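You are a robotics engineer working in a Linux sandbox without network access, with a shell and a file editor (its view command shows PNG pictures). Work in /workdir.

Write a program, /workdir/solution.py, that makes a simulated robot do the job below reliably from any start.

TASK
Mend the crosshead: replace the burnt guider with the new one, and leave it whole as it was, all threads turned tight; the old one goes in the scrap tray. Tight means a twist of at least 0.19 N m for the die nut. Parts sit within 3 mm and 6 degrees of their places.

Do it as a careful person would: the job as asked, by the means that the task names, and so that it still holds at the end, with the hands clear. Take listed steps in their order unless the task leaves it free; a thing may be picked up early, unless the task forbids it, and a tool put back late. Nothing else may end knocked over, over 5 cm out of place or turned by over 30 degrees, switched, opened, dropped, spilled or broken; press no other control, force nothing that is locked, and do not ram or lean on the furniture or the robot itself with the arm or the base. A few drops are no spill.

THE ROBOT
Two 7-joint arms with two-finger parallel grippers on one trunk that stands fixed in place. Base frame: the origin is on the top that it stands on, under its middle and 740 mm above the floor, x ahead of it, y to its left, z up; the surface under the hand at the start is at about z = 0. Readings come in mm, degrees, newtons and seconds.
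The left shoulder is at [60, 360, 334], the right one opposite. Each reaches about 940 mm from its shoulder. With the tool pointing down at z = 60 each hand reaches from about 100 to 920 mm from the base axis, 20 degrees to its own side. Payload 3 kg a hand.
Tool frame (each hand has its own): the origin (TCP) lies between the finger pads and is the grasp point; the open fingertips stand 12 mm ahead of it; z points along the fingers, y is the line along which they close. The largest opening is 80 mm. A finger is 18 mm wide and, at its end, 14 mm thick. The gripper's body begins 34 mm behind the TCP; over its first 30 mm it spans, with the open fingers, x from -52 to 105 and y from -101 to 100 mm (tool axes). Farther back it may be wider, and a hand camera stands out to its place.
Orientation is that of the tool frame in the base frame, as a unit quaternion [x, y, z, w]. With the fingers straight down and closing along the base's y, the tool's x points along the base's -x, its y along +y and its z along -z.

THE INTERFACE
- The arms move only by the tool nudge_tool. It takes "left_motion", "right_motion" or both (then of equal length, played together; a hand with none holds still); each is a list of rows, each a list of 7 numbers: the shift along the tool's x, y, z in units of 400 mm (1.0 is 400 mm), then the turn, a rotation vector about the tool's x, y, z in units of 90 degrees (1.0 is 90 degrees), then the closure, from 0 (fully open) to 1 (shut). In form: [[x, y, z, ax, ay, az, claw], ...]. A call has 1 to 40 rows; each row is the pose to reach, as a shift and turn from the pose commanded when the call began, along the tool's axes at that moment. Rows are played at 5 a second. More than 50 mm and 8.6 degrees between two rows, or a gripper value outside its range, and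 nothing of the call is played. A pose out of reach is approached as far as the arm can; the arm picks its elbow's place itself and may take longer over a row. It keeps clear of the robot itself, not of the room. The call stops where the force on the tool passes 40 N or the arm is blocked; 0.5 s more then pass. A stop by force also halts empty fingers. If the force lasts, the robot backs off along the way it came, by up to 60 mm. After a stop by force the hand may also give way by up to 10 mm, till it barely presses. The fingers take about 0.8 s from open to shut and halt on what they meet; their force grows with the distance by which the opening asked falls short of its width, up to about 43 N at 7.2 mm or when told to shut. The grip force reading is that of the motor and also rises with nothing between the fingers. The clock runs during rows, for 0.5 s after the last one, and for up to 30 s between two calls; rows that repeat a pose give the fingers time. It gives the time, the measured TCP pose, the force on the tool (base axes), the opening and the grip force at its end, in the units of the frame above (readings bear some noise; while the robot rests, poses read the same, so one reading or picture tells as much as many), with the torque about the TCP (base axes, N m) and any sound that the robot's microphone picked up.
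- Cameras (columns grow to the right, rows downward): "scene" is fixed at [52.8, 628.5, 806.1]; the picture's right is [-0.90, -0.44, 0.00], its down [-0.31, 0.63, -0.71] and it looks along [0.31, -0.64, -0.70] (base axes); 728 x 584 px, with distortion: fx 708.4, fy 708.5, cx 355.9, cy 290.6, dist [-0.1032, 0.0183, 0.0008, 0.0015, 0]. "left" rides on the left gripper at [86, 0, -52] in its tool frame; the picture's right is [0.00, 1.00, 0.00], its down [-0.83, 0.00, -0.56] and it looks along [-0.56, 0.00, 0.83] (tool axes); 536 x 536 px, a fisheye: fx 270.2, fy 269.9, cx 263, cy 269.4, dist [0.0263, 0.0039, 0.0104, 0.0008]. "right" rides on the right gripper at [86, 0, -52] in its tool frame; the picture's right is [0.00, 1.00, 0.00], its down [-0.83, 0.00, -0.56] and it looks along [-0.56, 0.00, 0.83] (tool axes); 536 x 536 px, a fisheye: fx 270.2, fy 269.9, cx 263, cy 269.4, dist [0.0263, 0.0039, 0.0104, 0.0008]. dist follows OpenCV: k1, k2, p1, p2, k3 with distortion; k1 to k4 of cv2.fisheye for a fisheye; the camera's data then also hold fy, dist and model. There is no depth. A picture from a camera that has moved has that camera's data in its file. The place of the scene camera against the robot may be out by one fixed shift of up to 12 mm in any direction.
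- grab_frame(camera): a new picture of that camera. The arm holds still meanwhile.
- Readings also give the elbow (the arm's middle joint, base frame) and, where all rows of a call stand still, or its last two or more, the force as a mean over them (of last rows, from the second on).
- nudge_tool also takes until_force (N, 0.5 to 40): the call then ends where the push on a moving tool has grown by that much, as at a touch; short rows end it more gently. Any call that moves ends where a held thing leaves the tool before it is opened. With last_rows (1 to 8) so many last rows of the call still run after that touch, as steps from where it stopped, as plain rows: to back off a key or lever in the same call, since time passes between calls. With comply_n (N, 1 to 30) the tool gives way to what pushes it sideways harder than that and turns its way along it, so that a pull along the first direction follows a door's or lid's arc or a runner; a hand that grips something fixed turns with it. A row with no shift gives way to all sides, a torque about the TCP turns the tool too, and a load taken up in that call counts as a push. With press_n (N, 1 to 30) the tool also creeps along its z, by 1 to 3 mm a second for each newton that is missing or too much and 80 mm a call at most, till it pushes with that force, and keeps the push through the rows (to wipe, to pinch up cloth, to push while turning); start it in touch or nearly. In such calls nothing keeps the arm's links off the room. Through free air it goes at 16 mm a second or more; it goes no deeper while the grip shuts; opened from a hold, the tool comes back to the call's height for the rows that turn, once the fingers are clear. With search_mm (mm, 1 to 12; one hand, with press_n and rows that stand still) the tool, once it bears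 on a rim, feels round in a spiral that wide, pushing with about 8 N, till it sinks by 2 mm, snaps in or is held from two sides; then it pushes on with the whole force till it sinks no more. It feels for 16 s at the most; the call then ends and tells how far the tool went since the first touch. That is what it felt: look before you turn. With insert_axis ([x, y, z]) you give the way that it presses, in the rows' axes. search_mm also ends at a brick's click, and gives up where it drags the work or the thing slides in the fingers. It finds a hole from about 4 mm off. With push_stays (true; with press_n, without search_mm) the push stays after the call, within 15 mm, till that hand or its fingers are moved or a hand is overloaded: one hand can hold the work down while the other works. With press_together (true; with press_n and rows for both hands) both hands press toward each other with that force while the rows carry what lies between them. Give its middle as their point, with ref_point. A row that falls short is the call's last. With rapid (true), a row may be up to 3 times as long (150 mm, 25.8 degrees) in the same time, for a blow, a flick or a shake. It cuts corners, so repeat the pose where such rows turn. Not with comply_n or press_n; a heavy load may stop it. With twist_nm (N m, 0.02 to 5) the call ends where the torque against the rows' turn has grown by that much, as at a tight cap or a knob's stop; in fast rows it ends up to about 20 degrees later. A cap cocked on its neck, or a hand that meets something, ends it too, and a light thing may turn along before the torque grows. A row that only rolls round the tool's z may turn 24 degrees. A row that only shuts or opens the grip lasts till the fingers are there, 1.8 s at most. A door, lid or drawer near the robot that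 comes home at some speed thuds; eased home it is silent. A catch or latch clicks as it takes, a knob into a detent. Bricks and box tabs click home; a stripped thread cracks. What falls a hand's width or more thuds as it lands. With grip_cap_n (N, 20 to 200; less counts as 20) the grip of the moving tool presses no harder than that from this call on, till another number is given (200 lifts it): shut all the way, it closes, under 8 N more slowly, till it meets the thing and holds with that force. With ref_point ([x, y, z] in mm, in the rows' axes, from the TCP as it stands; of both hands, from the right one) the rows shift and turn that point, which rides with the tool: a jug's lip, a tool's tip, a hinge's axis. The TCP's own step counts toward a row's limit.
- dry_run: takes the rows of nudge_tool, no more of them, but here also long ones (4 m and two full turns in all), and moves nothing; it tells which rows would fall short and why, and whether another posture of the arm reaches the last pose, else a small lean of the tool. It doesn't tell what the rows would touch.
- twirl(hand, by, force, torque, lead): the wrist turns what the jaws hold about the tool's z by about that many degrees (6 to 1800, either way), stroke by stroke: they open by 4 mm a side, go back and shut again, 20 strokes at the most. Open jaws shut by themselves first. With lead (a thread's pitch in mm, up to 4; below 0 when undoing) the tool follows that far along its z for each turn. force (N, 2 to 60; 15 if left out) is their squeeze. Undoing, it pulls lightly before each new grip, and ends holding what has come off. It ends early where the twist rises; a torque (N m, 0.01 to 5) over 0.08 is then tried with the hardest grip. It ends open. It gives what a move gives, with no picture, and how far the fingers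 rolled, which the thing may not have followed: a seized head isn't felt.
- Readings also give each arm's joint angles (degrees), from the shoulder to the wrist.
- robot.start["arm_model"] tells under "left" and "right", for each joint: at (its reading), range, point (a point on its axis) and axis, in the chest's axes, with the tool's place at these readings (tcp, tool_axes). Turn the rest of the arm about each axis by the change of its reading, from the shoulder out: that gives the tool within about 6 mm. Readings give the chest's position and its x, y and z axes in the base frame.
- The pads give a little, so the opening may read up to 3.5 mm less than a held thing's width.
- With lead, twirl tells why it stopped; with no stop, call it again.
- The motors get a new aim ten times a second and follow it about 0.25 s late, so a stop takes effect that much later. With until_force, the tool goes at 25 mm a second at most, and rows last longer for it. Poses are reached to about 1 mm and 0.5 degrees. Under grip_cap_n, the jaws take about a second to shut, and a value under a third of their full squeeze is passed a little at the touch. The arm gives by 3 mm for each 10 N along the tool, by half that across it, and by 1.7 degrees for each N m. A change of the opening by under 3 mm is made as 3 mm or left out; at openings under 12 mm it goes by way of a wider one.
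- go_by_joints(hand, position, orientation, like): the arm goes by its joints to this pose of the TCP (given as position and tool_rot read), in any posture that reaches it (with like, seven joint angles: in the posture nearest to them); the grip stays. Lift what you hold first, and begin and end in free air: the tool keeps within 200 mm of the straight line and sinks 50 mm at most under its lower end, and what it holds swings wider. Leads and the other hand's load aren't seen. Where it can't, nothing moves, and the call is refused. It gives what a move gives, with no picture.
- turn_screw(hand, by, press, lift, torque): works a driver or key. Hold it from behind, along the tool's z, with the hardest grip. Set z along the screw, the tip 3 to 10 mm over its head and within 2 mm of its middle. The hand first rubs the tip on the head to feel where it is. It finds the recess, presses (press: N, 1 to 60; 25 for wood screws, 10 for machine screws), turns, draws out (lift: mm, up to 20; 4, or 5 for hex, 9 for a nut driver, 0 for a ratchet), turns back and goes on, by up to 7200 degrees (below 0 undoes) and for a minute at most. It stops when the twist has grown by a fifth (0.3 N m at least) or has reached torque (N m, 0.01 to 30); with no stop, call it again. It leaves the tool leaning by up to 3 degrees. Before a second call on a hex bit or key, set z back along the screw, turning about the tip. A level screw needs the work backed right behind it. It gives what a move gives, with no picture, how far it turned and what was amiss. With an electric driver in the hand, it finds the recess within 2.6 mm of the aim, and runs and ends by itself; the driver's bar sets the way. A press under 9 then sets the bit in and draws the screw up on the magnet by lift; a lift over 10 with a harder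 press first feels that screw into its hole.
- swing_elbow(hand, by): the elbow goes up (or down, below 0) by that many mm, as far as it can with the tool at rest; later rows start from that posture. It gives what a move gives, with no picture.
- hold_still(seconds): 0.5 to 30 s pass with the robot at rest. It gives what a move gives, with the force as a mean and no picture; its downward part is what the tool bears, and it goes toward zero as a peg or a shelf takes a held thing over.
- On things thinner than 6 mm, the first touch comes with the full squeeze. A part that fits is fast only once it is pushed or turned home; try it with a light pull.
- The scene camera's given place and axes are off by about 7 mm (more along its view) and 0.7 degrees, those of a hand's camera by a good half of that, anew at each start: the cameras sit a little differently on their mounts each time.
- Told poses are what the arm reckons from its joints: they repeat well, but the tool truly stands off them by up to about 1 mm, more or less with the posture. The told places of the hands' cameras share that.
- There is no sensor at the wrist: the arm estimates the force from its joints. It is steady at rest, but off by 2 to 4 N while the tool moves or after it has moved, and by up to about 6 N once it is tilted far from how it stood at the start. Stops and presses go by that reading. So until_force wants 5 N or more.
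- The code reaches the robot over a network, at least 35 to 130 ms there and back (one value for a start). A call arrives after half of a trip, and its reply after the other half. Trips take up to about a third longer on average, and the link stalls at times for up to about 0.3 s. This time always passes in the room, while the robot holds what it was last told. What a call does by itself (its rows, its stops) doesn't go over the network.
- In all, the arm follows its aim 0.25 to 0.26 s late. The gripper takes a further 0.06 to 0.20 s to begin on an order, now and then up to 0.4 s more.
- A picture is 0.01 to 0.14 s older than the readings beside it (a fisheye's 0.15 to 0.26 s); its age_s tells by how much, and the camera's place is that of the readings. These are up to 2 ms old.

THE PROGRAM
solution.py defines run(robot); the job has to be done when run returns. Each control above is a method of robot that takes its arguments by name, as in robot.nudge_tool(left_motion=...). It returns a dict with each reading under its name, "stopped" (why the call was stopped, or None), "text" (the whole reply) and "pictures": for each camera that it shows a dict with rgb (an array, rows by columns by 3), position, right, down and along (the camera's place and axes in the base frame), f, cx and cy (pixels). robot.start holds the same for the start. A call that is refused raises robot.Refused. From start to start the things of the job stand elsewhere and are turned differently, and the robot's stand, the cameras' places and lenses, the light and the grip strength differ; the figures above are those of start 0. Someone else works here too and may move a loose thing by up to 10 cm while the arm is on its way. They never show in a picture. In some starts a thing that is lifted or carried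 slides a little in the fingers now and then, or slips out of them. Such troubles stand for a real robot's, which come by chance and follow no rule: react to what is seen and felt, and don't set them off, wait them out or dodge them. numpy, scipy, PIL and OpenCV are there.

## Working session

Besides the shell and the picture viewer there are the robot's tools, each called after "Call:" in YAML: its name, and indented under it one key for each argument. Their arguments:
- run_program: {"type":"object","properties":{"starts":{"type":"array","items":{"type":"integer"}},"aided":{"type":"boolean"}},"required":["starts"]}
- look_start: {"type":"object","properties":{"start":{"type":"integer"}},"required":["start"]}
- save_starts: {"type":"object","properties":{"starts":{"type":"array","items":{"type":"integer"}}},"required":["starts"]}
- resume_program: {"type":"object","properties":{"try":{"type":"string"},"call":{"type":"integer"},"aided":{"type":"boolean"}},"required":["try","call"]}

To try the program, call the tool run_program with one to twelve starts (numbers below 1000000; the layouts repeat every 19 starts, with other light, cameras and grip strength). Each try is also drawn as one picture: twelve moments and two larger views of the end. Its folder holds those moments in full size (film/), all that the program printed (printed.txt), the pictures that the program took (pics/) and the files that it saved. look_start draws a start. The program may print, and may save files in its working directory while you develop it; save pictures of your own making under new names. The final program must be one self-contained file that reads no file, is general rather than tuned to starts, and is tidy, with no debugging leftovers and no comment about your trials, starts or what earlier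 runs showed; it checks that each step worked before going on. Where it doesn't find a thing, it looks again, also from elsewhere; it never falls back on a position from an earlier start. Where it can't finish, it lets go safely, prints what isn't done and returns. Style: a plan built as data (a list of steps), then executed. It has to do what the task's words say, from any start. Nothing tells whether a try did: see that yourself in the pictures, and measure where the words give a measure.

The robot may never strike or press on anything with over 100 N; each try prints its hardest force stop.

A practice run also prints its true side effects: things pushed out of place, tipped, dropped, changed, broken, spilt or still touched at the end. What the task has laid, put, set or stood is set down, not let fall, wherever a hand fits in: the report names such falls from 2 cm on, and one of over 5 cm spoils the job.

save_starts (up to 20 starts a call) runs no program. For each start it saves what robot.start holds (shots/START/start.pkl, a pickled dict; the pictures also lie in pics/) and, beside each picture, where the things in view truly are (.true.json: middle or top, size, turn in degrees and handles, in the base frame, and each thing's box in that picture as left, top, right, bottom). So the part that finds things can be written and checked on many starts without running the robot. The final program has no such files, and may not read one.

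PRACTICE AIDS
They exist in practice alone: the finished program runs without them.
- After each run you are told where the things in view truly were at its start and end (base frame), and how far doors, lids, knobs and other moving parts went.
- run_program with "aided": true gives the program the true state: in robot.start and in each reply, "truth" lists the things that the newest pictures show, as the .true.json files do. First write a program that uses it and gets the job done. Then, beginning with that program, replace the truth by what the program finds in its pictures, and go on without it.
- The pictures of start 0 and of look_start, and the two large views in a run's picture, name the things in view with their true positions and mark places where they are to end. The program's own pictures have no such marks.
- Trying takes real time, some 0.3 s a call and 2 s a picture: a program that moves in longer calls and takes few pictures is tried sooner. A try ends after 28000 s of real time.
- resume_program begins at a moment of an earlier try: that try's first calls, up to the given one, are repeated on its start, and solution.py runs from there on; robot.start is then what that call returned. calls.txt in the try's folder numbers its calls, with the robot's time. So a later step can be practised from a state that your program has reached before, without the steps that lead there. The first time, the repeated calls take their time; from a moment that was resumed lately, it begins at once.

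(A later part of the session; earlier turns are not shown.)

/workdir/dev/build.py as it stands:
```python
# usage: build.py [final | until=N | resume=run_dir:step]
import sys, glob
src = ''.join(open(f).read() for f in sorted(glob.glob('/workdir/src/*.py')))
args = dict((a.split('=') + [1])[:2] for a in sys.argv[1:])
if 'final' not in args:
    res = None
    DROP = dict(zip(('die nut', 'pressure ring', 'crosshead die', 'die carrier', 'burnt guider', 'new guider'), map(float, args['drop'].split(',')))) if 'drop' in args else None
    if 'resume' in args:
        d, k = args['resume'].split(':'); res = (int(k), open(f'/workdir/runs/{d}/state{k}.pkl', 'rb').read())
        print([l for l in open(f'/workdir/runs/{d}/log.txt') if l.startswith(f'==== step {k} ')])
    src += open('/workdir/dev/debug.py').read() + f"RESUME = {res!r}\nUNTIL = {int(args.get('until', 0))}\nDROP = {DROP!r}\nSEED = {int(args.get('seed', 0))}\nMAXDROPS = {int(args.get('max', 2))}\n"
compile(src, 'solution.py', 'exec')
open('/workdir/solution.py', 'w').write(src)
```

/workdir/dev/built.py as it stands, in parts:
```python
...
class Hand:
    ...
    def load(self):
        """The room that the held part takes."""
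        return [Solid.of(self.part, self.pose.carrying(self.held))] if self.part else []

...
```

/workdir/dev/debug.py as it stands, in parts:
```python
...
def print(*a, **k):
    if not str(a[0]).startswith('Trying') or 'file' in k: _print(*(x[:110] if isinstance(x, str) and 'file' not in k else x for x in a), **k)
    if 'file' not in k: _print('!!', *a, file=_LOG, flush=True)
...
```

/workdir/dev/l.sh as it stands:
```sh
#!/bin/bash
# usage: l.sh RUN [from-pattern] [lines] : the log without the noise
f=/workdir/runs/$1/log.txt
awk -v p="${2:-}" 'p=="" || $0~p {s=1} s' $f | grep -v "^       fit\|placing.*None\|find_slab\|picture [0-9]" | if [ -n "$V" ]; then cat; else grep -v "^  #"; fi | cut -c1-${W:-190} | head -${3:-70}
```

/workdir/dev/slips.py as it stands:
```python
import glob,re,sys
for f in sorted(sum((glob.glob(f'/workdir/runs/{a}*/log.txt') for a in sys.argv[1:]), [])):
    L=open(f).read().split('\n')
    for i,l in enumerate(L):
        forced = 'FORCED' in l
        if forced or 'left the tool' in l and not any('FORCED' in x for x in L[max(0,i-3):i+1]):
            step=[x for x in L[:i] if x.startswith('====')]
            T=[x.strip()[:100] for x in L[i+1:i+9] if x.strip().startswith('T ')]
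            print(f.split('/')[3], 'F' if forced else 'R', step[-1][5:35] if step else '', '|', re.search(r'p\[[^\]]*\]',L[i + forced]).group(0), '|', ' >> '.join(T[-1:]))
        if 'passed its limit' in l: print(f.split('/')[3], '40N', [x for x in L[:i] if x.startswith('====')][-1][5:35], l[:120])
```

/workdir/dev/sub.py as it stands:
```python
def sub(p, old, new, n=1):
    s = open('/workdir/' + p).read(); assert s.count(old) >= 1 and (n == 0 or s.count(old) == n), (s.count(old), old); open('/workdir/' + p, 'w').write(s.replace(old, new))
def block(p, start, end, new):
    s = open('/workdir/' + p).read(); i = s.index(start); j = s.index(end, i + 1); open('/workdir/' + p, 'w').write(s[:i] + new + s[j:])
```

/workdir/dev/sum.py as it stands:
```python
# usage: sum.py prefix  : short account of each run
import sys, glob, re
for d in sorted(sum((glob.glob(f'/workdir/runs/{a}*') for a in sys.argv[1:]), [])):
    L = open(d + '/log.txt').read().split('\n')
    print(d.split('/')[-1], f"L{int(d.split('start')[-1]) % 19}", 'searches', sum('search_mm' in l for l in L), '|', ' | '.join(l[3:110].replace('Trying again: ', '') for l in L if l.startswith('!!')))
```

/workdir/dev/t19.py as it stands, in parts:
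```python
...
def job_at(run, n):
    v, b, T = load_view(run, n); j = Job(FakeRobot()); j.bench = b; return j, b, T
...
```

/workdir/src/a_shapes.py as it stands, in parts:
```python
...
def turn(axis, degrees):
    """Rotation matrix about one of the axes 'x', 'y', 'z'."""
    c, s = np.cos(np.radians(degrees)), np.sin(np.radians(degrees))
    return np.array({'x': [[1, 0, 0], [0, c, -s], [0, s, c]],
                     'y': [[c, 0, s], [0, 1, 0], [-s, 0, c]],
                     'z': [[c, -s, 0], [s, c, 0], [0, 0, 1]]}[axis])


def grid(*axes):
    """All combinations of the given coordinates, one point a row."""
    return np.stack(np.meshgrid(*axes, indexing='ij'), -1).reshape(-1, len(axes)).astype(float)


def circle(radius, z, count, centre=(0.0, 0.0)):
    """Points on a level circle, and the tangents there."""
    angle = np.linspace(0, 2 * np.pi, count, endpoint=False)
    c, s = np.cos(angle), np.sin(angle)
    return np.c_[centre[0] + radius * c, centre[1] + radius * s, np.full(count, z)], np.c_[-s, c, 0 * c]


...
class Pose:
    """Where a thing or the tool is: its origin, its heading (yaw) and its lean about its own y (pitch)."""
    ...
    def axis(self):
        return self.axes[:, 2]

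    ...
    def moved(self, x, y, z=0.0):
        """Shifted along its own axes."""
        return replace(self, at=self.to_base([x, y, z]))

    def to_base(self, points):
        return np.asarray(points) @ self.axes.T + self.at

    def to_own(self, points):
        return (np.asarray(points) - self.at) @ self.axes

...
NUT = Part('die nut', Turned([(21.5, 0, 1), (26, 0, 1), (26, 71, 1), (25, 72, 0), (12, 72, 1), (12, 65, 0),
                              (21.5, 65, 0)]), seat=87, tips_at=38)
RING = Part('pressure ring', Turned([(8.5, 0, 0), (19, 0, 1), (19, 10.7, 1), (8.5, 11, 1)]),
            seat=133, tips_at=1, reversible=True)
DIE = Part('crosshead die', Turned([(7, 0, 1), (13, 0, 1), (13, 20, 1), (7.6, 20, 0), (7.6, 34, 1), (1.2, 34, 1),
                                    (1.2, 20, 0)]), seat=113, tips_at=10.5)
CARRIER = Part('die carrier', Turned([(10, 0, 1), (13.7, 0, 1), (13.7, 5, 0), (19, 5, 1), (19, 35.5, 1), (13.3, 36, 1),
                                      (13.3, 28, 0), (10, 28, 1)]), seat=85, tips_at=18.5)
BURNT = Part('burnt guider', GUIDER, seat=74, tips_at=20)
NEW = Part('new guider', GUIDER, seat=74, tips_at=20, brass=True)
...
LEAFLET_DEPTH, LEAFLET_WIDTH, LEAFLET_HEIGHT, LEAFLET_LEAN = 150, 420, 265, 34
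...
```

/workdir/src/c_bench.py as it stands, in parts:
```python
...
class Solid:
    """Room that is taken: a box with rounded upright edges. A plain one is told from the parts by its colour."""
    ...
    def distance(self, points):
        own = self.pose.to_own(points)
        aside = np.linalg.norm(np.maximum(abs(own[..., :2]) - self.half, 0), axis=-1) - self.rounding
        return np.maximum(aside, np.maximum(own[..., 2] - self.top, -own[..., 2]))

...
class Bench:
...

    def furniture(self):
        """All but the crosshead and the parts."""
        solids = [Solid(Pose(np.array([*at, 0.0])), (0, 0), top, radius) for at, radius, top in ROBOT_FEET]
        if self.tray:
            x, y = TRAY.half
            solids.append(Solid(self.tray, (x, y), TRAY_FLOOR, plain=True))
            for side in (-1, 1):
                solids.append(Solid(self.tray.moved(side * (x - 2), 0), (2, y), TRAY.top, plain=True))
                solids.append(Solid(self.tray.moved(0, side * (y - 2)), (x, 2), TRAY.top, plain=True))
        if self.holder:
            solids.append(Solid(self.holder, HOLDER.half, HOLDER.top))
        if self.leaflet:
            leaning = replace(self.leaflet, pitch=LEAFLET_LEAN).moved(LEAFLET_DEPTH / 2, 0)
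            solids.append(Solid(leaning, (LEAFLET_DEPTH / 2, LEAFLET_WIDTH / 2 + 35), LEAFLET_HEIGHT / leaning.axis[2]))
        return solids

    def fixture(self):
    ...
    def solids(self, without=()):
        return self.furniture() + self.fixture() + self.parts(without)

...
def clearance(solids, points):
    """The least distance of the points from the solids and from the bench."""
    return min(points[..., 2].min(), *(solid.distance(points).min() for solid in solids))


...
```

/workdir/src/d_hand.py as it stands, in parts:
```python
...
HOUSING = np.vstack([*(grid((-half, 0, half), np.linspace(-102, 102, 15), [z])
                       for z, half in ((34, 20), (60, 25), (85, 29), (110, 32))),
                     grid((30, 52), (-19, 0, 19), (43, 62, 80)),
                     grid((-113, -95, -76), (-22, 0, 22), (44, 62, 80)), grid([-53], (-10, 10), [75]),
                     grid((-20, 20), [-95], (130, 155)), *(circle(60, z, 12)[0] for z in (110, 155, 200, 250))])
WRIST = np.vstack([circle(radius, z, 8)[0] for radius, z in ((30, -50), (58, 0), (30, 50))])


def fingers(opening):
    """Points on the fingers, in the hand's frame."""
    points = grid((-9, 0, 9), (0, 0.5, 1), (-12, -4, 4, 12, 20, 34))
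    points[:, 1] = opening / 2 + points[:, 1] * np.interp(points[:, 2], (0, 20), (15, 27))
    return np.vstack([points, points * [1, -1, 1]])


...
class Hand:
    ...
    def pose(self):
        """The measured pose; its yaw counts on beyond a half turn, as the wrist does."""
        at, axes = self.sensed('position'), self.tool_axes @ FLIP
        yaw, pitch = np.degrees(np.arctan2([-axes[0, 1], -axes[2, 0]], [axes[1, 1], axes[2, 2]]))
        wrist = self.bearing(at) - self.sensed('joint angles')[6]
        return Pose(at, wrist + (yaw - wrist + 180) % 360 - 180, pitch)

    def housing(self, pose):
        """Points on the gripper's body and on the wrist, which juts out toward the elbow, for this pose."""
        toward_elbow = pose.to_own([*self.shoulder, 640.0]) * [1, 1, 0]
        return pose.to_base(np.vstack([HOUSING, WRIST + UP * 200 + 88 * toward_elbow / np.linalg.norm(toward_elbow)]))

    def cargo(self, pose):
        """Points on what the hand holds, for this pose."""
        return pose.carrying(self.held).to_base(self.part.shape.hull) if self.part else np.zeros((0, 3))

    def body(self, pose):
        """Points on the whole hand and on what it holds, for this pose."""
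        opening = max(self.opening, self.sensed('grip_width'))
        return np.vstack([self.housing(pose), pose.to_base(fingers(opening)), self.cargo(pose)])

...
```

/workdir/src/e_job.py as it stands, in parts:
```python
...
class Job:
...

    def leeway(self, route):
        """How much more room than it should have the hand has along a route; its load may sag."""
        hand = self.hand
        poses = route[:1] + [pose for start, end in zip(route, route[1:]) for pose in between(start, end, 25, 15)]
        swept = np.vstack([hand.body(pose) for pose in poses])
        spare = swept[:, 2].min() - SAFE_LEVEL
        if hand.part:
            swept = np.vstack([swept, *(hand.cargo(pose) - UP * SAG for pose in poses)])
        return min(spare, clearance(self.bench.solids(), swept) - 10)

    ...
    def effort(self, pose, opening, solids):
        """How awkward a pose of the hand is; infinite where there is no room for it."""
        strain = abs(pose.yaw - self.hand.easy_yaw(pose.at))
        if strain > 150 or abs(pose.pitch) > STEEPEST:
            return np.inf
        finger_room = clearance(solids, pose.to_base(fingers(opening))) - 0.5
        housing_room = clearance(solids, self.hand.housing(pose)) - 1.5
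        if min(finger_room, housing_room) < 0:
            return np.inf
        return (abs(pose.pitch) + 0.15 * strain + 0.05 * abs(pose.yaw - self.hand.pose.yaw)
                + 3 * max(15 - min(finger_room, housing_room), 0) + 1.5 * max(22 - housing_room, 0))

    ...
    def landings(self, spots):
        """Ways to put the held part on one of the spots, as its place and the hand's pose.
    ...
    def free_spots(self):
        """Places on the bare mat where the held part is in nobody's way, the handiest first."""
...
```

View /tmp/m.png

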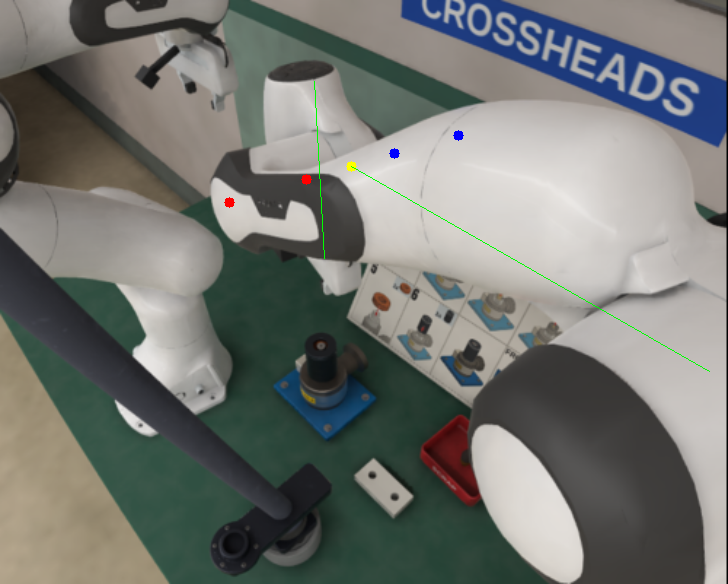

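```bash
cd /workdir/dev; cp -r ../src src_v5; cat > e11.py <<'EOF'
from sub import sub, block
H, J, B = '../src/d_hand.py', '../src/e_job.py', '../src/c_bench.py'
sub(H, "WRIST = np.vstack([circle(radius, z, 8)[0] for radius, z in ((30, -50), (58, 0), (30, 50))])\n",
 "WRIST = np.vstack([grid((40, 138), (-130, -70, 0, 55), (155, 200, 245)) @ turn('z', swing) for swing in (-30, 0, 30)])\n")
block(H, "    def housing(self, pose):", "    def cargo(self, pose):", '''    def wrist(self, pose):
        """Points on the wrist for this pose. It juts out toward the elbow, wherever that has swung, and to the left."""
        x, y, _ = pose.to_own([*self.shoulder, 640.0])
        return pose.to_base(WRIST @ turn('z', np.degrees(np.arctan2(y, x))).T)

''')
sub(H, "np.vstack([self.housing(pose), pose.to_base(fingers(opening)), self.cargo(pose)])", "np.vstack([pose.to_base(HOUSING), pose.to_base(fingers(opening)), self.cargo(pose)])")
sub(J, "        housing_room = clearance(solids, self.hand.housing(pose)) - 1.5\n        if min(finger_room, housing_room) < 0:",
       "        housing_room = clearance(solids, pose.to_base(HOUSING)) - 1.5\n        if min(finger_room, housing_room, self.wrist_room([pose])) < 0:")
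sub(J, "        return min(spare, clearance(self.bench.solids(), swept) - 10)", "        return min(spare, clearance(self.bench.solids(), swept) - 10, self.wrist_room(poses))")
sub(J, "    def leeway(self, route):", '''    def wrist_room(self, poses):
        """How far the wrist keeps from the leaflet, the one thing that is tall enough to be in its way."""
        return clearance(self.bench.upright(), np.vstack([self.hand.wrist(pose) for pose in poses]))

    def leeway(self, route):''')
sub(B, '''        if self.leaflet:
            leaning = replace(self.leaflet, pitch=LEAFLET_LEAN).moved(LEAFLET_DEPTH / 2, 0)
            solids.append(Solid(leaning, (LEAFLET_DEPTH / 2, LEAFLET_WIDTH / 2 + 35), LEAFLET_HEIGHT / leaning.axis[2]))
        return solids
''', "        return solids + self.upright()\n")
sub(B, "    def furniture(self):", '''    def upright(self):
        """The leaflet, if there is one, with the room behind it."""
        if not self.leaflet:
            return []
        leaning = replace(self.leaflet, pitch=LEAFLET_LEAN).moved(LEAFLET_DEPTH / 2, 0)
        return [Solid(leaning, (LEAFLET_DEPTH / 2, LEAFLET_WIDTH / 2 + 35), LEAFLET_HEIGHT / leaning.axis[2])]

    def furniture(self):''')
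sub(B, "    return min(points[..., 2].min(), *(solid.distance(points).min() for solid in solids))", "    return min([points[..., 2].min(), *(solid.distance(points).min() for solid in solids)])")
EOF
python e11.py; cat t19.py; cd ..; python dev/build.py
```

```text
from off import *
class FakeRobot:
    start = {'right_position': [300, 0, 200], 'right_tool_rot': [0, 1, 0, 0], 'right_joint angles': [0] * 7, 'right_grip_width': 40}
def job_at(run, n):
    v, b, T = load_view(run, n); j = Job(FakeRobot()); j.bench = b; return j, b, T
if __name__ == '__main__':
    j, b, T = job_at('021_start106', 12)
    print({p.name: q.at for p, q in b.loose.items()}, b.leaflet)
    pose = b.loose[NEW]; solids = b.solids(without=[NEW])
    for g in j.grasps(NEW, pose)[:8]: print(g)
    for yaw in (90, 270, -90):
      for pitch in (0, 25, -25, 35, -35):
        hand = above_floor(Pose(pose.moved(0, 0, 30).at, yaw, pitch), 0)
        print(yaw, pitch, round(j.hand.easy_yaw(hand.at)), [(i, round(s.distance(hand.to_base(fingers(32))).min()), round(s.distance(j.hand.housing(hand)).min())) for i, s in enumerate(solids) if min(s.distance(hand.to_base(fingers(32))).min(), s.distance(j.hand.housing(hand)).min()) < 5], round(j.hand.housing(hand)[:, 2].min()))Traceback (most recent call last):
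  File "/workdir/dev/e11.py", line 3, in <module>
    sub(H, "WRIST = np.vstack([circle(radius, z, 8)[0] for radius, z in ((30, -50), (58, 0), (30, 50))])\n",
    ~~~^^^^^^^^^^^^^^^^^^^^^^^^^^^^^^^^^^^^^^^^^^^^^^^^^^^^^^^^^^^^^^^^^^^^^^^^^^^^^^^^^^^^^^^^^^^^^^^^^^^^^
     "WRIST = np.vstack([grid((40, 138), (-130, -70, 0, 55), (155, 200, 245)) @ turn('z', swing) for swing in (-30, 0, 30)])\n")
     ^^^^^^^^^^^^^^^^^^^^^^^^^^^^^^^^^^^^^^^^^^^^^^^^^^^^^^^^^^^^^^^^^^^^^^^^^^^^^^^^^^^^^^^^^^^^^^^^^^^^^^^^^^^^^^^^^^^^^^^^^^^
  File "/workdir/dev/sub.py", line 2, in sub
    s = open('/workdir/' + p).read(); assert s.count(old) >= 1 and (n == 0 or s.count(old) == n), (s.count(old), old); open('/workdir/' + p, 'w').write(s.replace(old, new))
        ~~~~^^^^^^^^^^^^^^^^^
FileNotFoundError: [Errno 2] No such file or directory: '/workdir/../src/d_hand.py'
```

```bash
cd /workdir/dev; sed -i "s|'\.\./src/|'src/|g" e11.py; python e11.py; cd ..; python dev/build.py; cat > dev/t25.py <<'EOF'
from t19 import *
j, b, T = job_at('034_start115', 27)
for at in ((505, -281, 31), (505, -330, 31), (400, -281, 31), (302, 85, 13), (340, 200, 13), (340, -120, 13)):
    p = Pose(np.array(at, float), 75.)
    print(at, round(j.wrist_room([p])), j.hand.wrist(p)[36:48:3].round() if 0 else '')
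p = Pose(np.array([505, -281, 31.]), 75.); print(j.hand.wrist(p)[24:48][1::3].round())
EOF
cd dev; python t25.py
```

```text
(505, -281, 31) 0 
(505, -330, 31) 0 
(400, -281, 31) 82 
(302, 85, 13) 101 
(340, 200, 13) 63 
(340, -120, 13) 91 
[[ 443. -160.  231.]
 [ 453. -219.  231.]
 [ 466. -288.  231.]
 [ 475. -342.  231.]
 [ 346. -177.  231.]
 [ 357. -236.  231.]
 [ 369. -305.  231.]
 [ 379. -359.  231.]]
```

```bash
cd /workdir/dev; python - <<'EOF'
from sub import sub
sub('src/e_job.py', '''        """How far the wrist keeps from the leaflet, the one thing that is tall enough to be in its way."""
        return clearance(self.bench.upright(), np.vstack([self.hand.wrist(pose) for pose in poses]))''',
'''        """The wrist's room to spare at the leaflet, the one thing that is tall enough to be in its way."""
        return clearance(self.bench.upright(), np.vstack([self.hand.wrist(pose) for pose in poses])) - 10''')
EOF
cd ..; python dev/build.py; cat > dev/t25.py <<'EOF'
from t19 import *
import glob, pickle
for n in range(6, 20):
    j, b, T = job_at('034_start115', n)
    s = pickle.load(open(f'/workdir/runs/034_start115/view{n:02d}.pkl', 'rb'))['state']
    if s['part']:
        N = {p.name: p for p in (NUT, RING, DIE, CARRIER, BURNT, NEW)}
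        j.hand.part, j.hand.held, j.hand.gripped = N[s['part']], Pose(*s['held']), s['gripped']
        j.hand.can_reach = lambda *a: True
        sp = j.free_spots()
        print(n, s['part'], len(sp), [tuple(int(v) for v in pl.at[:2]) for pl, po in j.landings(sp) if pl.pitch == 0])
EOF
cd dev; python t25.py
```

```text
7 die nut 15 [(130, 35), (400, -280), (445, -280), (490, -280), (400, -325), (310, 245), (445, -325), (280, 290), (355, -280), (235, 5)]
9 pressure ring 15 [(400, -280), (445, -280), (280, 290), (400, -325), (445, -325), (235, 5), (355, -280), (235, 305)]
11 crosshead die 15 [(310, 245), (280, 290), (235, 5), (235, 290), (280, 5)]
13 die carrier 15 [(235, 5), (250, 290), (295, 320), (355, 365), (280, 5), (445, -355)]
15 burnt guider 15 [(235, 5), (250, 290), (295, 320), (280, 5), (355, 350), (370, -235)]
```

```bash
cd /workdir; python dev/build.py drop=0.2,0.2,0.2,0.2,0.2,0.2 max=2 seed=1
```

```text
(no output)
```

Call:
run_program:
  starts: [190,191,192,193,194,195,196,197,198,199,200,201]
  aided: true

```text
start 190: the program ran to its end; ended at 663 s after 358 calls; force stops 0; side effects: none; picture: runs/036_start190/film.png
truly, at the start (base frame, mm): new guider middle [219.0, 127.0, 25.0], turned 142.0 degrees; crosshead die middle [305.0, 150.0, 130.0], turned -90.0 degrees; pressure ring middle [305.0, 150.0, 139.0], turned -90.0 degrees; die nut middle [305.0, 150.0, 115.0], turned -90.0 degrees; scrap top [362.0, -37.0, 4.0], turned 131.0 degrees; leaflet middle [614.0, 115.0, 133.0], turned -91.0 degrees; scrap tray middle [362.0, -37.0, 18.0], turned 131.0 degrees
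truly, at the end (base frame, mm): new guider middle [305.0, 150.0, 99.0], turned -129.0 degrees; crosshead die middle [305.0, 149.0, 130.0], turned -80.0 degrees; pressure ring middle [306.0, 149.0, 139.0], turned -88.0 degrees; die nut middle [305.0, 150.0, 115.0], turned -104.0 degrees; burnt guider middle [362.0, -38.0, 29.0], turned -119.0 degrees; scrap top [362.0, -37.0, 4.0], turned 131.0 degrees; scrap tray middle [362.0, -37.0, 18.0], turned 131.0 degrees; leaflet middle [614.0, 115.0, 133.0], turned -91.0 degrees
The crosshead is mended.
cpu 104 calls 358 pics 52

start 191: the program ran to its end; ended at 491 s after 235 calls; force stops 0; side effects: none; picture: runs/036_start191/film.png
truly, at the start (base frame, mm): new guider middle [302.0, 85.0, 9.0], turned -82.0 degrees; crosshead die middle [205.0, 150.0, 130.0], turned -90.0 degrees; pressure ring middle [205.0, 150.0, 139.0], turned -90.0 degrees; die nut middle [205.0, 150.0, 115.0], turned -90.0 degrees; scrap top [284.0, -112.0, 4.0], turned -93.0 degrees; leaflet middle [459.0, 51.0, 133.0], turned -88.0 degrees
truly, at the end (base frame, mm): new guider middle [205.0, 150.0, 99.0], turned 125.0 degrees; die carrier middle [205.0, 150.0, 103.0], turned -60.0 degrees; crosshead die middle [206.0, 153.0, 132.0], turned -89.0 degrees; pressure ring middle [130.0, 35.0, 6.0], turned -150.0 degrees; die nut middle [400.0, -279.0, 36.0], turned -158.0 degrees; burnt guider middle [284.0, -112.0, 29.0], turned -62.0 degrees; scrap top [284.0, -112.0, 4.0], turned -93.0 degrees; scrap tray middle [284.0, -112.0, 18.0], turned -93.0 degrees
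Stopped: the crosshead die is nowhere to be seen. Not done: fit the die; fit the pressure ring; put on the die
cpu 130 calls 235 pics 36

start 192: the program ran to its end; ended at 727 s after 706 calls; force stops 0; side effects: none; picture: runs/036_start192/film.png
truly, at the start (base frame, mm): new guider middle [260.0, 37.0, 25.0], turned -115.0 degrees; crosshead die middle [255.0, 150.0, 130.0], turned -90.0 degrees; pressure ring middle [255.0, 150.0, 139.0], turned -90.0 degrees; die nut middle [255.0, 150.0, 115.0], turned -90.0 degrees; scrap top [328.0, -117.0, 4.0], turned -89.0 degrees; leaflet middle [535.0, 230.0, 133.0], turned -97.0 degrees; scrap tray middle [328.0, -117.0, 18.0], turned -89.0 degrees
truly, at the end (base frame, mm): new guider middle [201.0, 245.0, 11.0], turned -165.0 degrees; die carrier middle [459.0, -176.0, 18.0], turned -120.0 degrees; crosshead die middle [475.0, -87.0, 17.0], turned -120.0 degrees; pressure ring middle [371.0, 245.0, 6.0], turned 1.0 degrees; die nut middle [131.0, 49.0, 36.0], turned -46.0 degrees; burnt guider middle [328.0, -118.0, 29.0], turned -104.0 degrees; scrap top [328.0, -117.0, 4.0], turned -89.0 degrees; scrap tray middle [328.0, -117.0, 18.0], turned -89.0 degrees; leaflet middle [535.0, 230.0, 133.0], turned -97.0 degrees
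Stopped: the new guider cannot be gripped where it seems to be. Not done: fit the new guider; fit the die carr
cpu 261 calls 706 pics 68

start 193: the program ran to its end; ended at 474 s after 291 calls; force stops 0; side effects: none; picture: runs/036_start193/film.png
truly, at the start (base frame, mm): new guider middle [155.0, -38.0, 25.0], turned 104.0 degrees; crosshead die middle [255.0, 50.0, 130.0], turned -90.0 degrees; pressure ring middle [255.0, 50.0, 139.0], turned -90.0 degrees; die nut middle [255.0, 50.0, 115.0], turned -90.0 degrees; scrap top [311.0, -203.0, 4.0], turned 82.0 degrees; leaflet middle [552.0, 125.0, 133.0], turned -83.0 degrees
truly, at the end (base frame, mm): crosshead die middle [255.0, 50.0, 130.0], turned -70.0 degrees; pressure ring middle [255.0, 50.0, 139.0], turned -30.0 degrees; die nut middle [255.0, 50.0, 115.0], turned -103.0 degrees; burnt guider middle [311.0, -204.0, 29.0], turned -120.0 degrees; scrap top [311.0, -203.0, 4.0], turned 82.0 degrees; leaflet middle [552.0, 125.0, 133.0], turned -83.0 degrees; scrap tray middle [311.0, -203.0, 18.0], turned 82.0 degrees
The crosshead is mended.
cpu 38 calls 291 pics 35

start 194: the program ran to its end; ended at 668 s after 375 calls; force stops 2, the hardest at 40 N; side effects: none; picture: runs/036_start194/film.png
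truly, at the start (base frame, mm): new guider middle [329.0, -267.0, 25.0], turned -64.0 degrees; crosshead die middle [305.0, 0.0, 130.0], turned -90.0 degrees; pressure ring middle [305.0, 0.0, 139.0], turned -90.0 degrees; die nut middle [305.0, 0.0, 115.0], turned -90.0 degrees; scrap top [369.0, -164.0, 4.0], turned -172.0 degrees; leaflet middle [584.0, -3.0, 133.0], turned -86.0 degrees
truly, at the end (base frame, mm): new guider middle [305.0, 0.0, 99.0], turned -18.0 degrees; crosshead die middle [305.0, -1.0, 130.0], turned 15.0 degrees; pressure ring middle [306.0, -1.0, 139.0], turned -85.0 degrees; die nut middle [305.0, 0.0, 115.0], turned -88.0 degrees; burnt guider middle [369.0, -163.0, 29.0], turned -120.0 degrees; scrap top [369.0, -164.0, 4.0], turned -172.0 degrees; scrap tray middle [369.0, -164.0, 18.0], turned -172.0 degrees; leaflet middle [584.0, -3.0, 133.0], turned -86.0 degrees
The crosshead is mended.
cpu 101 calls 375 pics 52

start 195: the program ran to its end; ended at 498 s after 298 calls; force stops 0; side effects: none; picture: runs/036_start195/film.png
truly, at the start (base frame, mm): new guider middle [301.0, 36.0, 25.0], turned -127.0 degrees; crosshead die middle [305.0, 150.0, 130.0], turned -90.0 degrees; pressure ring middle [305.0, 150.0, 139.0], turned -90.0 degrees; die nut middle [305.0, 150.0, 115.0], turned -90.0 degrees; scrap top [364.0, -88.0, 4.0], turned -112.0 degrees; leaflet middle [509.0, 241.0, 133.0], turned -81.0 degrees
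truly, at the end (base frame, mm): crosshead die middle [305.0, 149.0, 130.0], turned -90.0 degrees; pressure ring middle [305.0, 149.0, 139.0], turned -89.0 degrees; die nut middle [305.0, 150.0, 115.0], turned -101.0 degrees; burnt guider middle [365.0, -89.0, 29.0], turned -74.0 degrees; scrap top [364.0, -88.0, 4.0], turned -112.0 degrees; leaflet middle [509.0, 241.0, 133.0], turned -81.0 degrees; scrap tray middle [364.0, -88.0, 18.0], turned -112.0 degrees
The crosshead is mended.
cpu 51 calls 298 pics 38

start 196: the program ran to its end; ended at 457 s after 279 calls; force stops 0; side effects: none; picture: runs/036_start196/film.png
truly, at the start (base frame, mm): new guider middle [270.0, -140.0, 25.0], turned 21.0 degrees; crosshead die middle [255.0, 100.0, 130.0], turned -90.0 degrees; pressure ring middle [255.0, 100.0, 139.0], turned -90.0 degrees; die nut middle [255.0, 100.0, 115.0], turned -90.0 degrees; scrap top [358.0, -43.0, 4.0], turned -158.0 degrees; leaflet middle [591.0, 107.0, 133.0], turned -87.0 degrees
truly, at the end (base frame, mm): new guider middle [255.0, 100.0, 99.0], turned -24.0 degrees; crosshead die middle [255.0, 100.0, 130.0], turned -90.0 degrees; pressure ring middle [256.0, 99.0, 139.0], turned -43.0 degrees; die nut middle [255.0, 100.0, 115.0], turned -105.0 degrees; burnt guider middle [357.0, -45.0, 29.0], turned -105.0 degrees; scrap top [358.0, -43.0, 4.0], turned -158.0 degrees; scrap tray middle [358.0, -43.0, 18.0], turned -158.0 degrees; leaflet middle [591.0, 107.0, 133.0], turned -87.0 degrees
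The crosshead is mended.
cpu 37 calls 279 pics 33

start 197: the program ran to its end; ended at 531 s after 316 calls; force stops 0; side effects: none; picture: runs/036_start197/film.png
truly, at the start (base frame, mm): new guider middle [193.0, 61.0, 25.0], turned 117.0 degrees; crosshead die middle [205.0, 150.0, 130.0], turned -90.0 degrees; pressure ring middle [205.0, 150.0, 139.0], turned -90.0 degrees; die nut middle [205.0, 150.0, 115.0], turned -90.0 degrees; scrap top [300.0, -116.0, 4.0], turned -59.0 degrees; leaflet middle [416.0, 261.0, 133.0], turned -73.0 degrees
truly, at the end (base frame, mm): new guider middle [205.0, 150.0, 99.0], turned 132.0 degrees; crosshead die middle [205.0, 150.0, 130.0], turned -90.0 degrees; pressure ring middle [205.0, 150.0, 139.0], turned -90.0 degrees; die nut middle [205.0, 150.0, 115.0], turned -94.0 degrees; burnt guider middle [299.0, -118.0, 29.0], turned -150.0 degrees; scrap top [300.0, -116.0, 4.0], turned -59.0 degrees; leaflet middle [416.0, 261.0, 133.0], turned -73.0 degrees; scrap tray middle [300.0, -116.0, 18.0], turned -59.0 degrees
The crosshead is mended.
cpu 54 calls 316 pics 38

start 198: the program ran to its end; ended at 502 s after 287 calls; force stops 0; side effects: none; picture: runs/036_start198/film.png
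truly, at the start (base frame, mm): new guider middle [358.0, -66.0, 25.0], turned -134.0 degrees; crosshead die middle [305.0, 50.0, 130.0], turned -90.0 degrees; pressure ring middle [305.0, 50.0, 139.0], turned -90.0 degrees; die nut middle [305.0, 50.0, 115.0], turned -90.0 degrees; scrap top [349.0, -205.0, 4.0], turned -89.0 degrees; leaflet middle [620.0, 38.0, 133.0], turned -78.0 degrees; scrap tray middle [349.0, -205.0, 18.0], turned -89.0 degrees
truly, at the end (base frame, mm): new guider middle [305.0, 50.0, 99.0], turned -118.0 degrees; crosshead die middle [306.0, 49.0, 130.0], turned -89.0 degrees; pressure ring middle [306.0, 49.0, 139.0], turned -89.0 degrees; die nut middle [305.0, 50.0, 115.0], turned 113.0 degrees; burnt guider middle [349.0, -207.0, 29.0], turned -165.0 degrees; scrap top [349.0, -205.0, 4.0], turned -89.0 degrees; leaflet middle [620.0, 38.0, 133.0], turned -78.0 degrees; scrap tray middle [349.0, -205.0, 18.0], turned -89.0 degrees
The crosshead is mended.
cpu 56 calls 287 pics 37

start 199: the program ran to its end; ended at 500 s after 299 calls; force stops 0; side effects: none; picture: runs/036_start199/film.png
truly, at the start (base frame, mm): new guider middle [343.0, 72.0, 25.0], turned -161.0 degrees; crosshead die middle [255.0, 200.0, 130.0], turned -90.0 degrees; pressure ring middle [255.0, 200.0, 139.0], turned -90.0 degrees; die nut middle [255.0, 200.0, 115.0], turned -90.0 degrees; scrap top [89.0, 122.0, 4.0], turned 12.0 degrees; leaflet middle [545.0, 186.0, 133.0], turned -107.0 degrees
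truly, at the end (base frame, mm): new guider middle [255.0, 200.0, 99.0], turned -161.0 degrees; crosshead die middle [256.0, 200.0, 130.0], turned -90.0 degrees; pressure ring middle [256.0, 200.0, 139.0], turned -90.0 degrees; die nut middle [255.0, 200.0, 115.0], turned -95.0 degrees; burnt guider middle [91.0, 122.0, 29.0], turned -120.0 degrees; scrap top [89.0, 122.0, 4.0], turned 12.0 degrees; scrap tray middle [89.0, 122.0, 18.0], turned 12.0 degrees; leaflet middle [545.0, 186.0, 133.0], turned -107.0 degrees
The crosshead is mended.
cpu 56 calls 299 pics 38

start 200: the program ran to its end; ended at 468 s after 290 calls; force stops 0; side effects: none; picture: runs/036_start200/film.png
truly, at the start (base frame, mm): new guider middle [453.0, 121.0, 25.0], turned 0.0 degrees; crosshead die middle [305.0, 150.0, 130.0], turned -90.0 degrees; pressure ring middle [305.0, 150.0, 139.0], turned -90.0 degrees; die nut middle [305.0, 150.0, 115.0], turned -90.0 degrees; scrap top [415.0, -111.0, 4.0], turned 102.0 degrees; leaflet middle [626.0, 35.0, 133.0], turned -95.0 degrees; scrap tray middle [415.0, -111.0, 18.0], turned 102.0 degrees
truly, at the end (base frame, mm): new guider middle [305.0, 150.0, 99.0], turned -15.0 degrees; crosshead die middle [306.0, 149.0, 130.0], turned -91.0 degrees; pressure ring middle [306.0, 149.0, 139.0], turned -74.0 degrees; die nut middle [305.0, 150.0, 115.0], turned -93.0 degrees; burnt guider middle [415.0, -112.0, 29.0], turned -150.0 degrees; scrap top [415.0, -111.0, 4.0], turned 102.0 degrees; leaflet middle [626.0, 35.0, 133.0], turned -95.0 degrees; scrap tray middle [415.0, -111.0, 18.0], turned 102.0 degrees
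The crosshead is mended.
cpu 55 calls 290 pics 36

start 201: the program ran to its end; ended at 1086 s after 548 calls; force stops 0; side effects: none; picture: runs/036_start201/film.png
truly, at the start (base frame, mm): new guider middle [359.0, -11.0, 9.0], turned 1.0 degrees; crosshead die middle [305.0, 100.0, 130.0], turned -90.0 degrees; pressure ring middle [305.0, 100.0, 139.0], turned -90.0 degrees; die nut middle [305.0, 100.0, 115.0], turned -90.0 degrees; scrap top [172.0, -68.0, 4.0], turned -85.0 degrees; leaflet middle [629.0, 16.0, 133.0], turned -93.0 degrees
truly, at the end (base frame, mm): new guider middle [305.0, 100.0, 99.0], turned 48.0 degrees; die carrier middle [305.0, 100.0, 103.0], turned -84.0 degrees; crosshead die middle [305.0, 99.0, 130.0], turned -140.0 degrees; pressure ring middle [306.0, 99.0, 139.0], turned -175.0 degrees; die nut middle [223.0, 83.0, 33.0], turned -104.0 degrees; burnt guider middle [174.0, -70.0, 29.0], turned -45.0 degrees; scrap top [172.0, -68.0, 4.0], turned -85.0 degrees; scrap tray middle [172.0, -68.0, 18.0], turned -85.0 degrees
Stopped: the die nut cannot be gripped where it seems to be. Not done: put on the die nut; tighten the die nut
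cpu 286 calls 548 pics 106
```

```bash
cd /workdir; python dev/sum.py 036 | cut -c1-700; python dev/slips.py 036 | cut -c1-220
```

```text
036_start190 L0 searches 2 | FORCED DROP crosshead die row 1 in ['take'] | the crosshead die has slipped from the fingers. | FORCED DROP crosshead die row 2 in ['take'] | the crosshead die has slipped from the fingers. | the pressure ring has slipped from the fingers. | the die nut has slipped from the fingers. | The crosshead is mended. | cpu 104 calls 358 pics 52
036_start191 L1 searches 0 | FORCED DROP crosshead die row 20 in ['insert', 'travel'] | the crosshead die has slipped from the fingers. | the crosshead die does not sit in its place. | Stopped: the crosshead die is nowhere to be seen. Not done: fit the die; fit the pressure ring; put on the  | cpu 130 calls 235 pics 36
036_start192 L2 searches 0 | FORCED DROP new guider row 1 in ['insert'] | the new guider has slipped from the fingers. | the new guider cannot be gripped where it seems to be. | the new guider cannot be gripped where it seems to be. | the new guider cannot be gripped where it seems to be. | the new guider cannot be gripped where it seems to be. | the new guider cannot be gripped where it seems to be. | the new guider cannot be gripped where it seems to be. | the new guider cannot be gripped where it seems to be. | the new guider cannot be gripped where it seems to be. | the new guider cannot be gripped where it seems to be. | the new guider cannot be gripped where it seems to be. | the new g
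036_start193 L3 searches 2 | FORCED DROP die carrier row 5 in ['park'] | FORCED DROP crosshead die row 20 in ['insert', 'travel'] | the crosshead die has slipped from the fingers. | the crosshead die does not sit in its place. | The crosshead is mended. | cpu 38 calls 291 pics 35
036_start194 L4 searches 1 | FORCED DROP die nut row 2 in ['take'] | the die nut has slipped from the fingers. | FORCED DROP die nut row 9 in ['park', 'travel'] | the die nut has slipped from the fingers. | the pressure ring has slipped from the fingers. | the crosshead die is not where it was. | the crosshead die has slipped from the fingers. | The crosshead is mended. | cpu 101 calls 375 pics 52
036_start195 L5 searches 1 | FORCED DROP new guider row 2 in ['take'] | the new guider has slipped from the fingers. | The crosshead is mended. | cpu 51 calls 298 pics 38
036_start196 L6 searches 1 | The crosshead is mended. | cpu 37 calls 279 pics 33
036_start197 L7 searches 0 | FORCED DROP die carrier row 10 in ['insert', 'travel'] | the die carrier has slipped from the fingers. | The crosshead is mended. | cpu 54 calls 316 pics 38
036_start198 L8 searches 1 | FORCED DROP die nut row 4 in ['park', 'travel'] | the die nut has slipped from the fingers. | FORCED DROP die carrier row 4 in ['park'] | The crosshead is mended. | cpu 56 calls 287 pics 37
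036_start199 L9 searches 0 | FORCED DROP burnt guider row 1 in [] | the die nut has slipped from the fingers. | The crosshead is mended. | cpu 56 calls 299 pics 38
036_start200 L10 searches 0 | FORCED DROP crosshead die row 17 in ['park', 'travel'] | the crosshead die has slipped from the fingers. | The crosshead is mended. | cpu 55 calls 290 pics 36
036_start201 L11 searches 5 | FORCED DROP die nut row 6 in ['park', 'travel'] | the die nut has slipped from the fingers. | the crosshead die has slipped from the fingers. | the new guider does not go down on its seat. | the new guider met something on its way down. | the new guider met something on its way down. | the new guider met something on its way down. | the new guider cannot be brought to its seat as it is held. | the pressure ring has slipped from the fingers. | the die nut is not where it was. | the die nut is not where it was. | the die nut is not where it was. | the die nut is not where it was. | the die nut is not where it was. | the die nut is not where it was. | the die nut i
036_start190 F step 4 take off the die (after | p[305.4, 150.2, 156.1] | T crosshead die [446, 214, 118] y-95 t1
036_start190 F step 9 fit the die (after call | p[444.7, 215.1, 103.1] | 
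036_start190 R step 10 fit the pressure ring  | p[445.8, 78.7, 82.5] | T pressure ring [450, 83, 6] y-59 t0
036_start190 R step 11 put on the die nut (af | p[145.9, 2.7, 131.0] | T die nut [146, 6, 36] y-58 t0
036_start191 F step 9 fit the die (after call | p[205.4, 148.7, 168.5] | T crosshead die [205, 149, 130] y-91 t0
036_start192 F step 7 fit the new guider (aft | p[256.7, 148.7, 119.1] | T new guider [201, 245, 11] y-165 t110
036_start193 F step 5 take off the die carrie | p[403.6, 32.1, 32.9] | T die carrier [403, 33, 18] y-60 t0
036_start193 F step 9 fit the die (after call | p[255.1, 50.7, 166.4] | T crosshead die [255, 50, 130] y-90 t0
036_start194 F step 2 unscrew the die nut and | p[304.4, -0.5, 207.8] | T die nut [305, 0, 123] y13 t0
036_start194 40N step 2 unscrew the die nut and   #63 r t136.7 n15  p[305.2, 0.1, 138.2] y-1 p-0.0 F[0.9, 3.2, -0.8] Mz0.16 w51.8 f36.0 q[-9, 5, 63, 149, -11, 28, 64] s
036_start194 40N step 2 unscrew the die nut and   #69 r t144.2 n15  p[304.7, 0.1, 138.0] y5 p0.1 F[0.2, 1.6, 2.2] Mz0.03 w51.8 f36.0 q[-9, 5, 63, 149, -10, 28, 58] stop
036_start194 F step 2 unscrew the die nut and | p[174.0, 4.9, 235.1] | T die nut [208, 5, 36] y-176 t0
036_start194 R step 3 take off the pressure r | p[312.2, 153.8, 38.2] | T pressure ring [312, 154, 6] y-55 t0
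036_start194 R step 9 fit the die (after call | p[443.6, 67.6, 103.1] | T crosshead die [445, 63, 17] y-90 t0
036_start195 F step 7 fit the new guider (aft | p[299.3, 35.7, 113.2] | 
036_start197 F step 8 fit the die carrier (af | p[360.4, 26.5, 185.3] | T die carrier [398, -5, 18] y-90 t0
036_start198 F step 2 unscrew the die nut and | p[240.2, 50.0, 234.5] | T die nut [133, 46, 26] y93 t90
036_start198 F step 5 take off the die carrie | p[174.8, -41.6, 33.5] | T die carrier [175, -42, 18] y-105 t0
036_start199 F step 6 put the burnt guider in | p[90.0, 122.0, 35.0] | 
036_start199 R step 11 put on the die nut (af | p[310.1, -71.5, 130.3] | T die nut [307, -71, 36] y-124 t0
036_start200 F step 4 take off the die (after | p[130.0, -24.0, 102.8] | T crosshead die [131, -27, 17] y-165 t0
036_start201 F step 2 unscrew the die nut and | p[225.7, 88.5, 235.4] | T die nut [223, 83, 33] y-104 t103
036_start201 R step 10 fit the pressure ring  | p[402.5, 159.0, 194.7] | T pressure ring [433, 173, 6] y-98 t0
```

```bash
cd /workdir; V=1 W=200 dev/l.sh 036_start191 FORCED 60
```

```text
!! FORCED DROP crosshead die row 20 in ['insert', 'travel']
  #188 r t339.2 n4  p[205.4, 148.7, 168.5] y120 p14.8 F[-0.2, 1.0, 0.1] Mz-0.09 w0.0 f20.6 q[76, 15, 0, 122, -12, 53, -34]  
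      T crosshead die [205, 149, 130] y-91 t0
!! Trying again: the crosshead die has slipped from the fingers.
>> recover  the crosshead die has slipped from the fingers
>> unload 
  #189 r t340.6 n4  p[205.4, 148.7, 168.5] y120 p14.8 F[-0.1, 1.0, 0.2] Mz-0.09 w0.0 f20.6 q[76, 15, 0, 122, -12, 53, -34]  
  #190 r t341.8 n1  p[205.4, 148.7, 168.5] y120 p14.8 F[-0.1, 1.0, 0.1] Mz-0.09 w14.0 f0.0 q[76, 15, 0, 122, -12, 53, -34]  
  #191 r t342.9 n2  p[205.4, 148.7, 168.5] y120 p14.8 F[-0.1, 0.9, 0.1] Mz-0.09 w14.0 f0.0 q[76, 15, 0, 122, -12, 53, -34]  
>> retrieve  crosshead die
  #193 r t344.6 n5  p[204.7, 149.3, 155.9] y120 p-0.1 F[-0.7, -0.5, 4.8] Mz0.06 w15.2 f17.3 q[70, 12, 3, 131, 0, 36, -45]  
    sight_head   -> P([204.3 149.4   0. ] y0 p0.0)
    height_on_head  crosshead die  -> -0.17
  #196 r t346.9 n6  p[204.1, 148.7, 175.1] y120 p0.1 F[0.4, -0.2, -1.5] Mz-0.2 w15.2 f17.6 q[70, 10, 3, 131, -1, 38, -44]  
      T crosshead die [204, 149, 149] y-93 t1
    sight_head   -> P([204.4 149.2   0. ] y0 p0.0)
    height_on_head  crosshead die  -> None
!! Trying again: the crosshead die does not sit in its place.
>> recover  the crosshead die does not sit in its place
  #198 r t348.3 n1  p[204.0, 148.7, 175.1] y120 p0.1 F[0.5, -0.2, -0.7] Mz-0.19 w29.2 f0.0 q[70, 10, 3, 131, -1, 38, -44]  
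      T crosshead die [206, 153, 132] y-89 t14
  #199 r t349.3 n2  p[204.0, 148.7, 175.0] y120 p0.1 F[0.5, -0.2, -0.7] Mz-0.19 w29.2 f0.1 q[70, 10, 3, 131, -1, 38, -44]  
>> retrieve  crosshead die
  #201 r t350.9 n4  p[205.0, 148.9, 154.0] y120 p-0.1 F[-0.9, -0.2, -0.5] Mz-0.01 w29.2 f0.1 q[70, 12, 3, 131, -1, 35, -45]  
    sight_head   -> P([204.4 149.5   0. ] y0 p0.0)
    height_on_head  crosshead die  -> None
>> search  crosshead die [204.7 149.1   0. ]
  #204 r t356.0 n20  p[204.7, 149.7, 219.9] y-11 p-0.1 F[0.9, 0.9, -2.6] Mz-0.18 w29.2 f0.1 q[77, 5, -3, 129, 0, 45, 85]  
  #207 r t359.8 n14  p[204.8, 149.0, 220.3] y74 p-0.1 F[-0.2, 0.5, 0.0] Mz-0.15 w29.2 f0.1 q[71, 5, 3, 129, 0, 44, 0]  
  #210 r t365.2 n15  p[204.3, 149.3, 220.0] y164 p-0.0 F[0.0, -0.4, -0.3] Mz0.0 w29.2 f0.2 q[64, 5, 9, 129, -1, 44, -89]  
  #213 r t368.9 n14  p[204.8, 149.2, 219.6] y-111 p-0.2 F[-1.0, 0.1, -0.5] Mz-0.09 w29.2 f0.2 q[58, 5, 16, 129, -2, 45, -173]  
    anywhere crosshead die -> P([338.1 -66.2  13. ] y31 p90.0) 0.26
  #216 r t392.6 n35  p[340.3, -120.9, 329.0] y-0 p15.3 F[0.7, 0.9, 0.0] Mz-0.18 w29.2 f0.1 q[26, -24, 8, 141, 12, 75, 29]  
    anywhere crosshead die -> P([363.5 182.5   0. ] y-0 p0.0) 0.31
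  #219 r t407.1 n11  p[338.7, 170.5, 330.1] y0 p14.9 F[1.1, 1.2, -0.5] Mz-0.18 w29.2 f0.1 q[37, 14, 23, 100, 7, 73, 57]  
    anywhere crosshead die -> P([ 379.2 -131.5   34. ] y-0 p180.0) 0.37
  #222 r t424.9 n15  p[230.6, 60.1, 330.5] y90 p14.8 F[-0.5, 1.1, 0.0] Mz-0.13 w29.2 f0.1 q[39, -8, 29, 125, -1, 76, -21]  
    anywhere crosshead die -> P([ 378.9 -135.2   34. ] y-0 p180.0) 0.35
  #225 r t440.3 n11  p[298.1, 330.4, 329.4] y30 p15.0 F[1.4, 1.0, -0.4] Mz-0.04 w29.2 f0.1 q[60, 54, 20, 35, -6, 103, 43]  
    anywhere crosshead die -> P([180.3 -56.1   0. ] y0 p0.0) 0.36
  #228 r t460.2 n18  p[480.8, -199.8, 332.5] y60 p15.2 F[0.8, 0.1, -0.3] Mz-0.19 w29.2 f0.1 q[18, -9, 6, 127, -8, 74, -32]  
    anywhere crosshead die -> P([ 379.1 -132.4   34. ] y-0 p180.0) 0.42
  #231 r t475.0 n11  p[330.5, -330.5, 328.8] y0 p15.1 F[0.6, 1.5, -0.4] Mz-0.1 w29.2 f0.1 q[4, -41, 0, 154, 1, 81, 4]  
    anywhere crosshead die -> P([145.4  -4.5  13. ] y92 p90.0) 0.42
  #233 r t488.9 n1  p[330.6, -330.4, 328.8] y0 p15.1 F[0.5, 1.5, -0.5] Mz-0.08 w43.2 f0.0 q[4, -40, 0, 154, 1, 81, 4]  
  #234 r t489.9 n2  p[330.5, -330.6, 329.6] y0 p15.1 F[0.5, 1.5, -0.5] Mz-0.11 w43.2 f0.1 q[4, -41, 0, 154, 1, 82, 4]  
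  #235 r t491.0 n2  p[330.4, -330.7, 329.5] y0 p14.6 F[1.3, 1.1, -1.3] Mz-0.09 w43.2 f0.1 q[4, -41, 0, 154, 1, 81, 4]  
!! Stopped: the crosshead die is nowhere to be seen. Not done: fit the die; fit the pressure ring; put on the die nut; tighten the die nut; withdraw.
!! cpu 130 calls 235 pics 36
```

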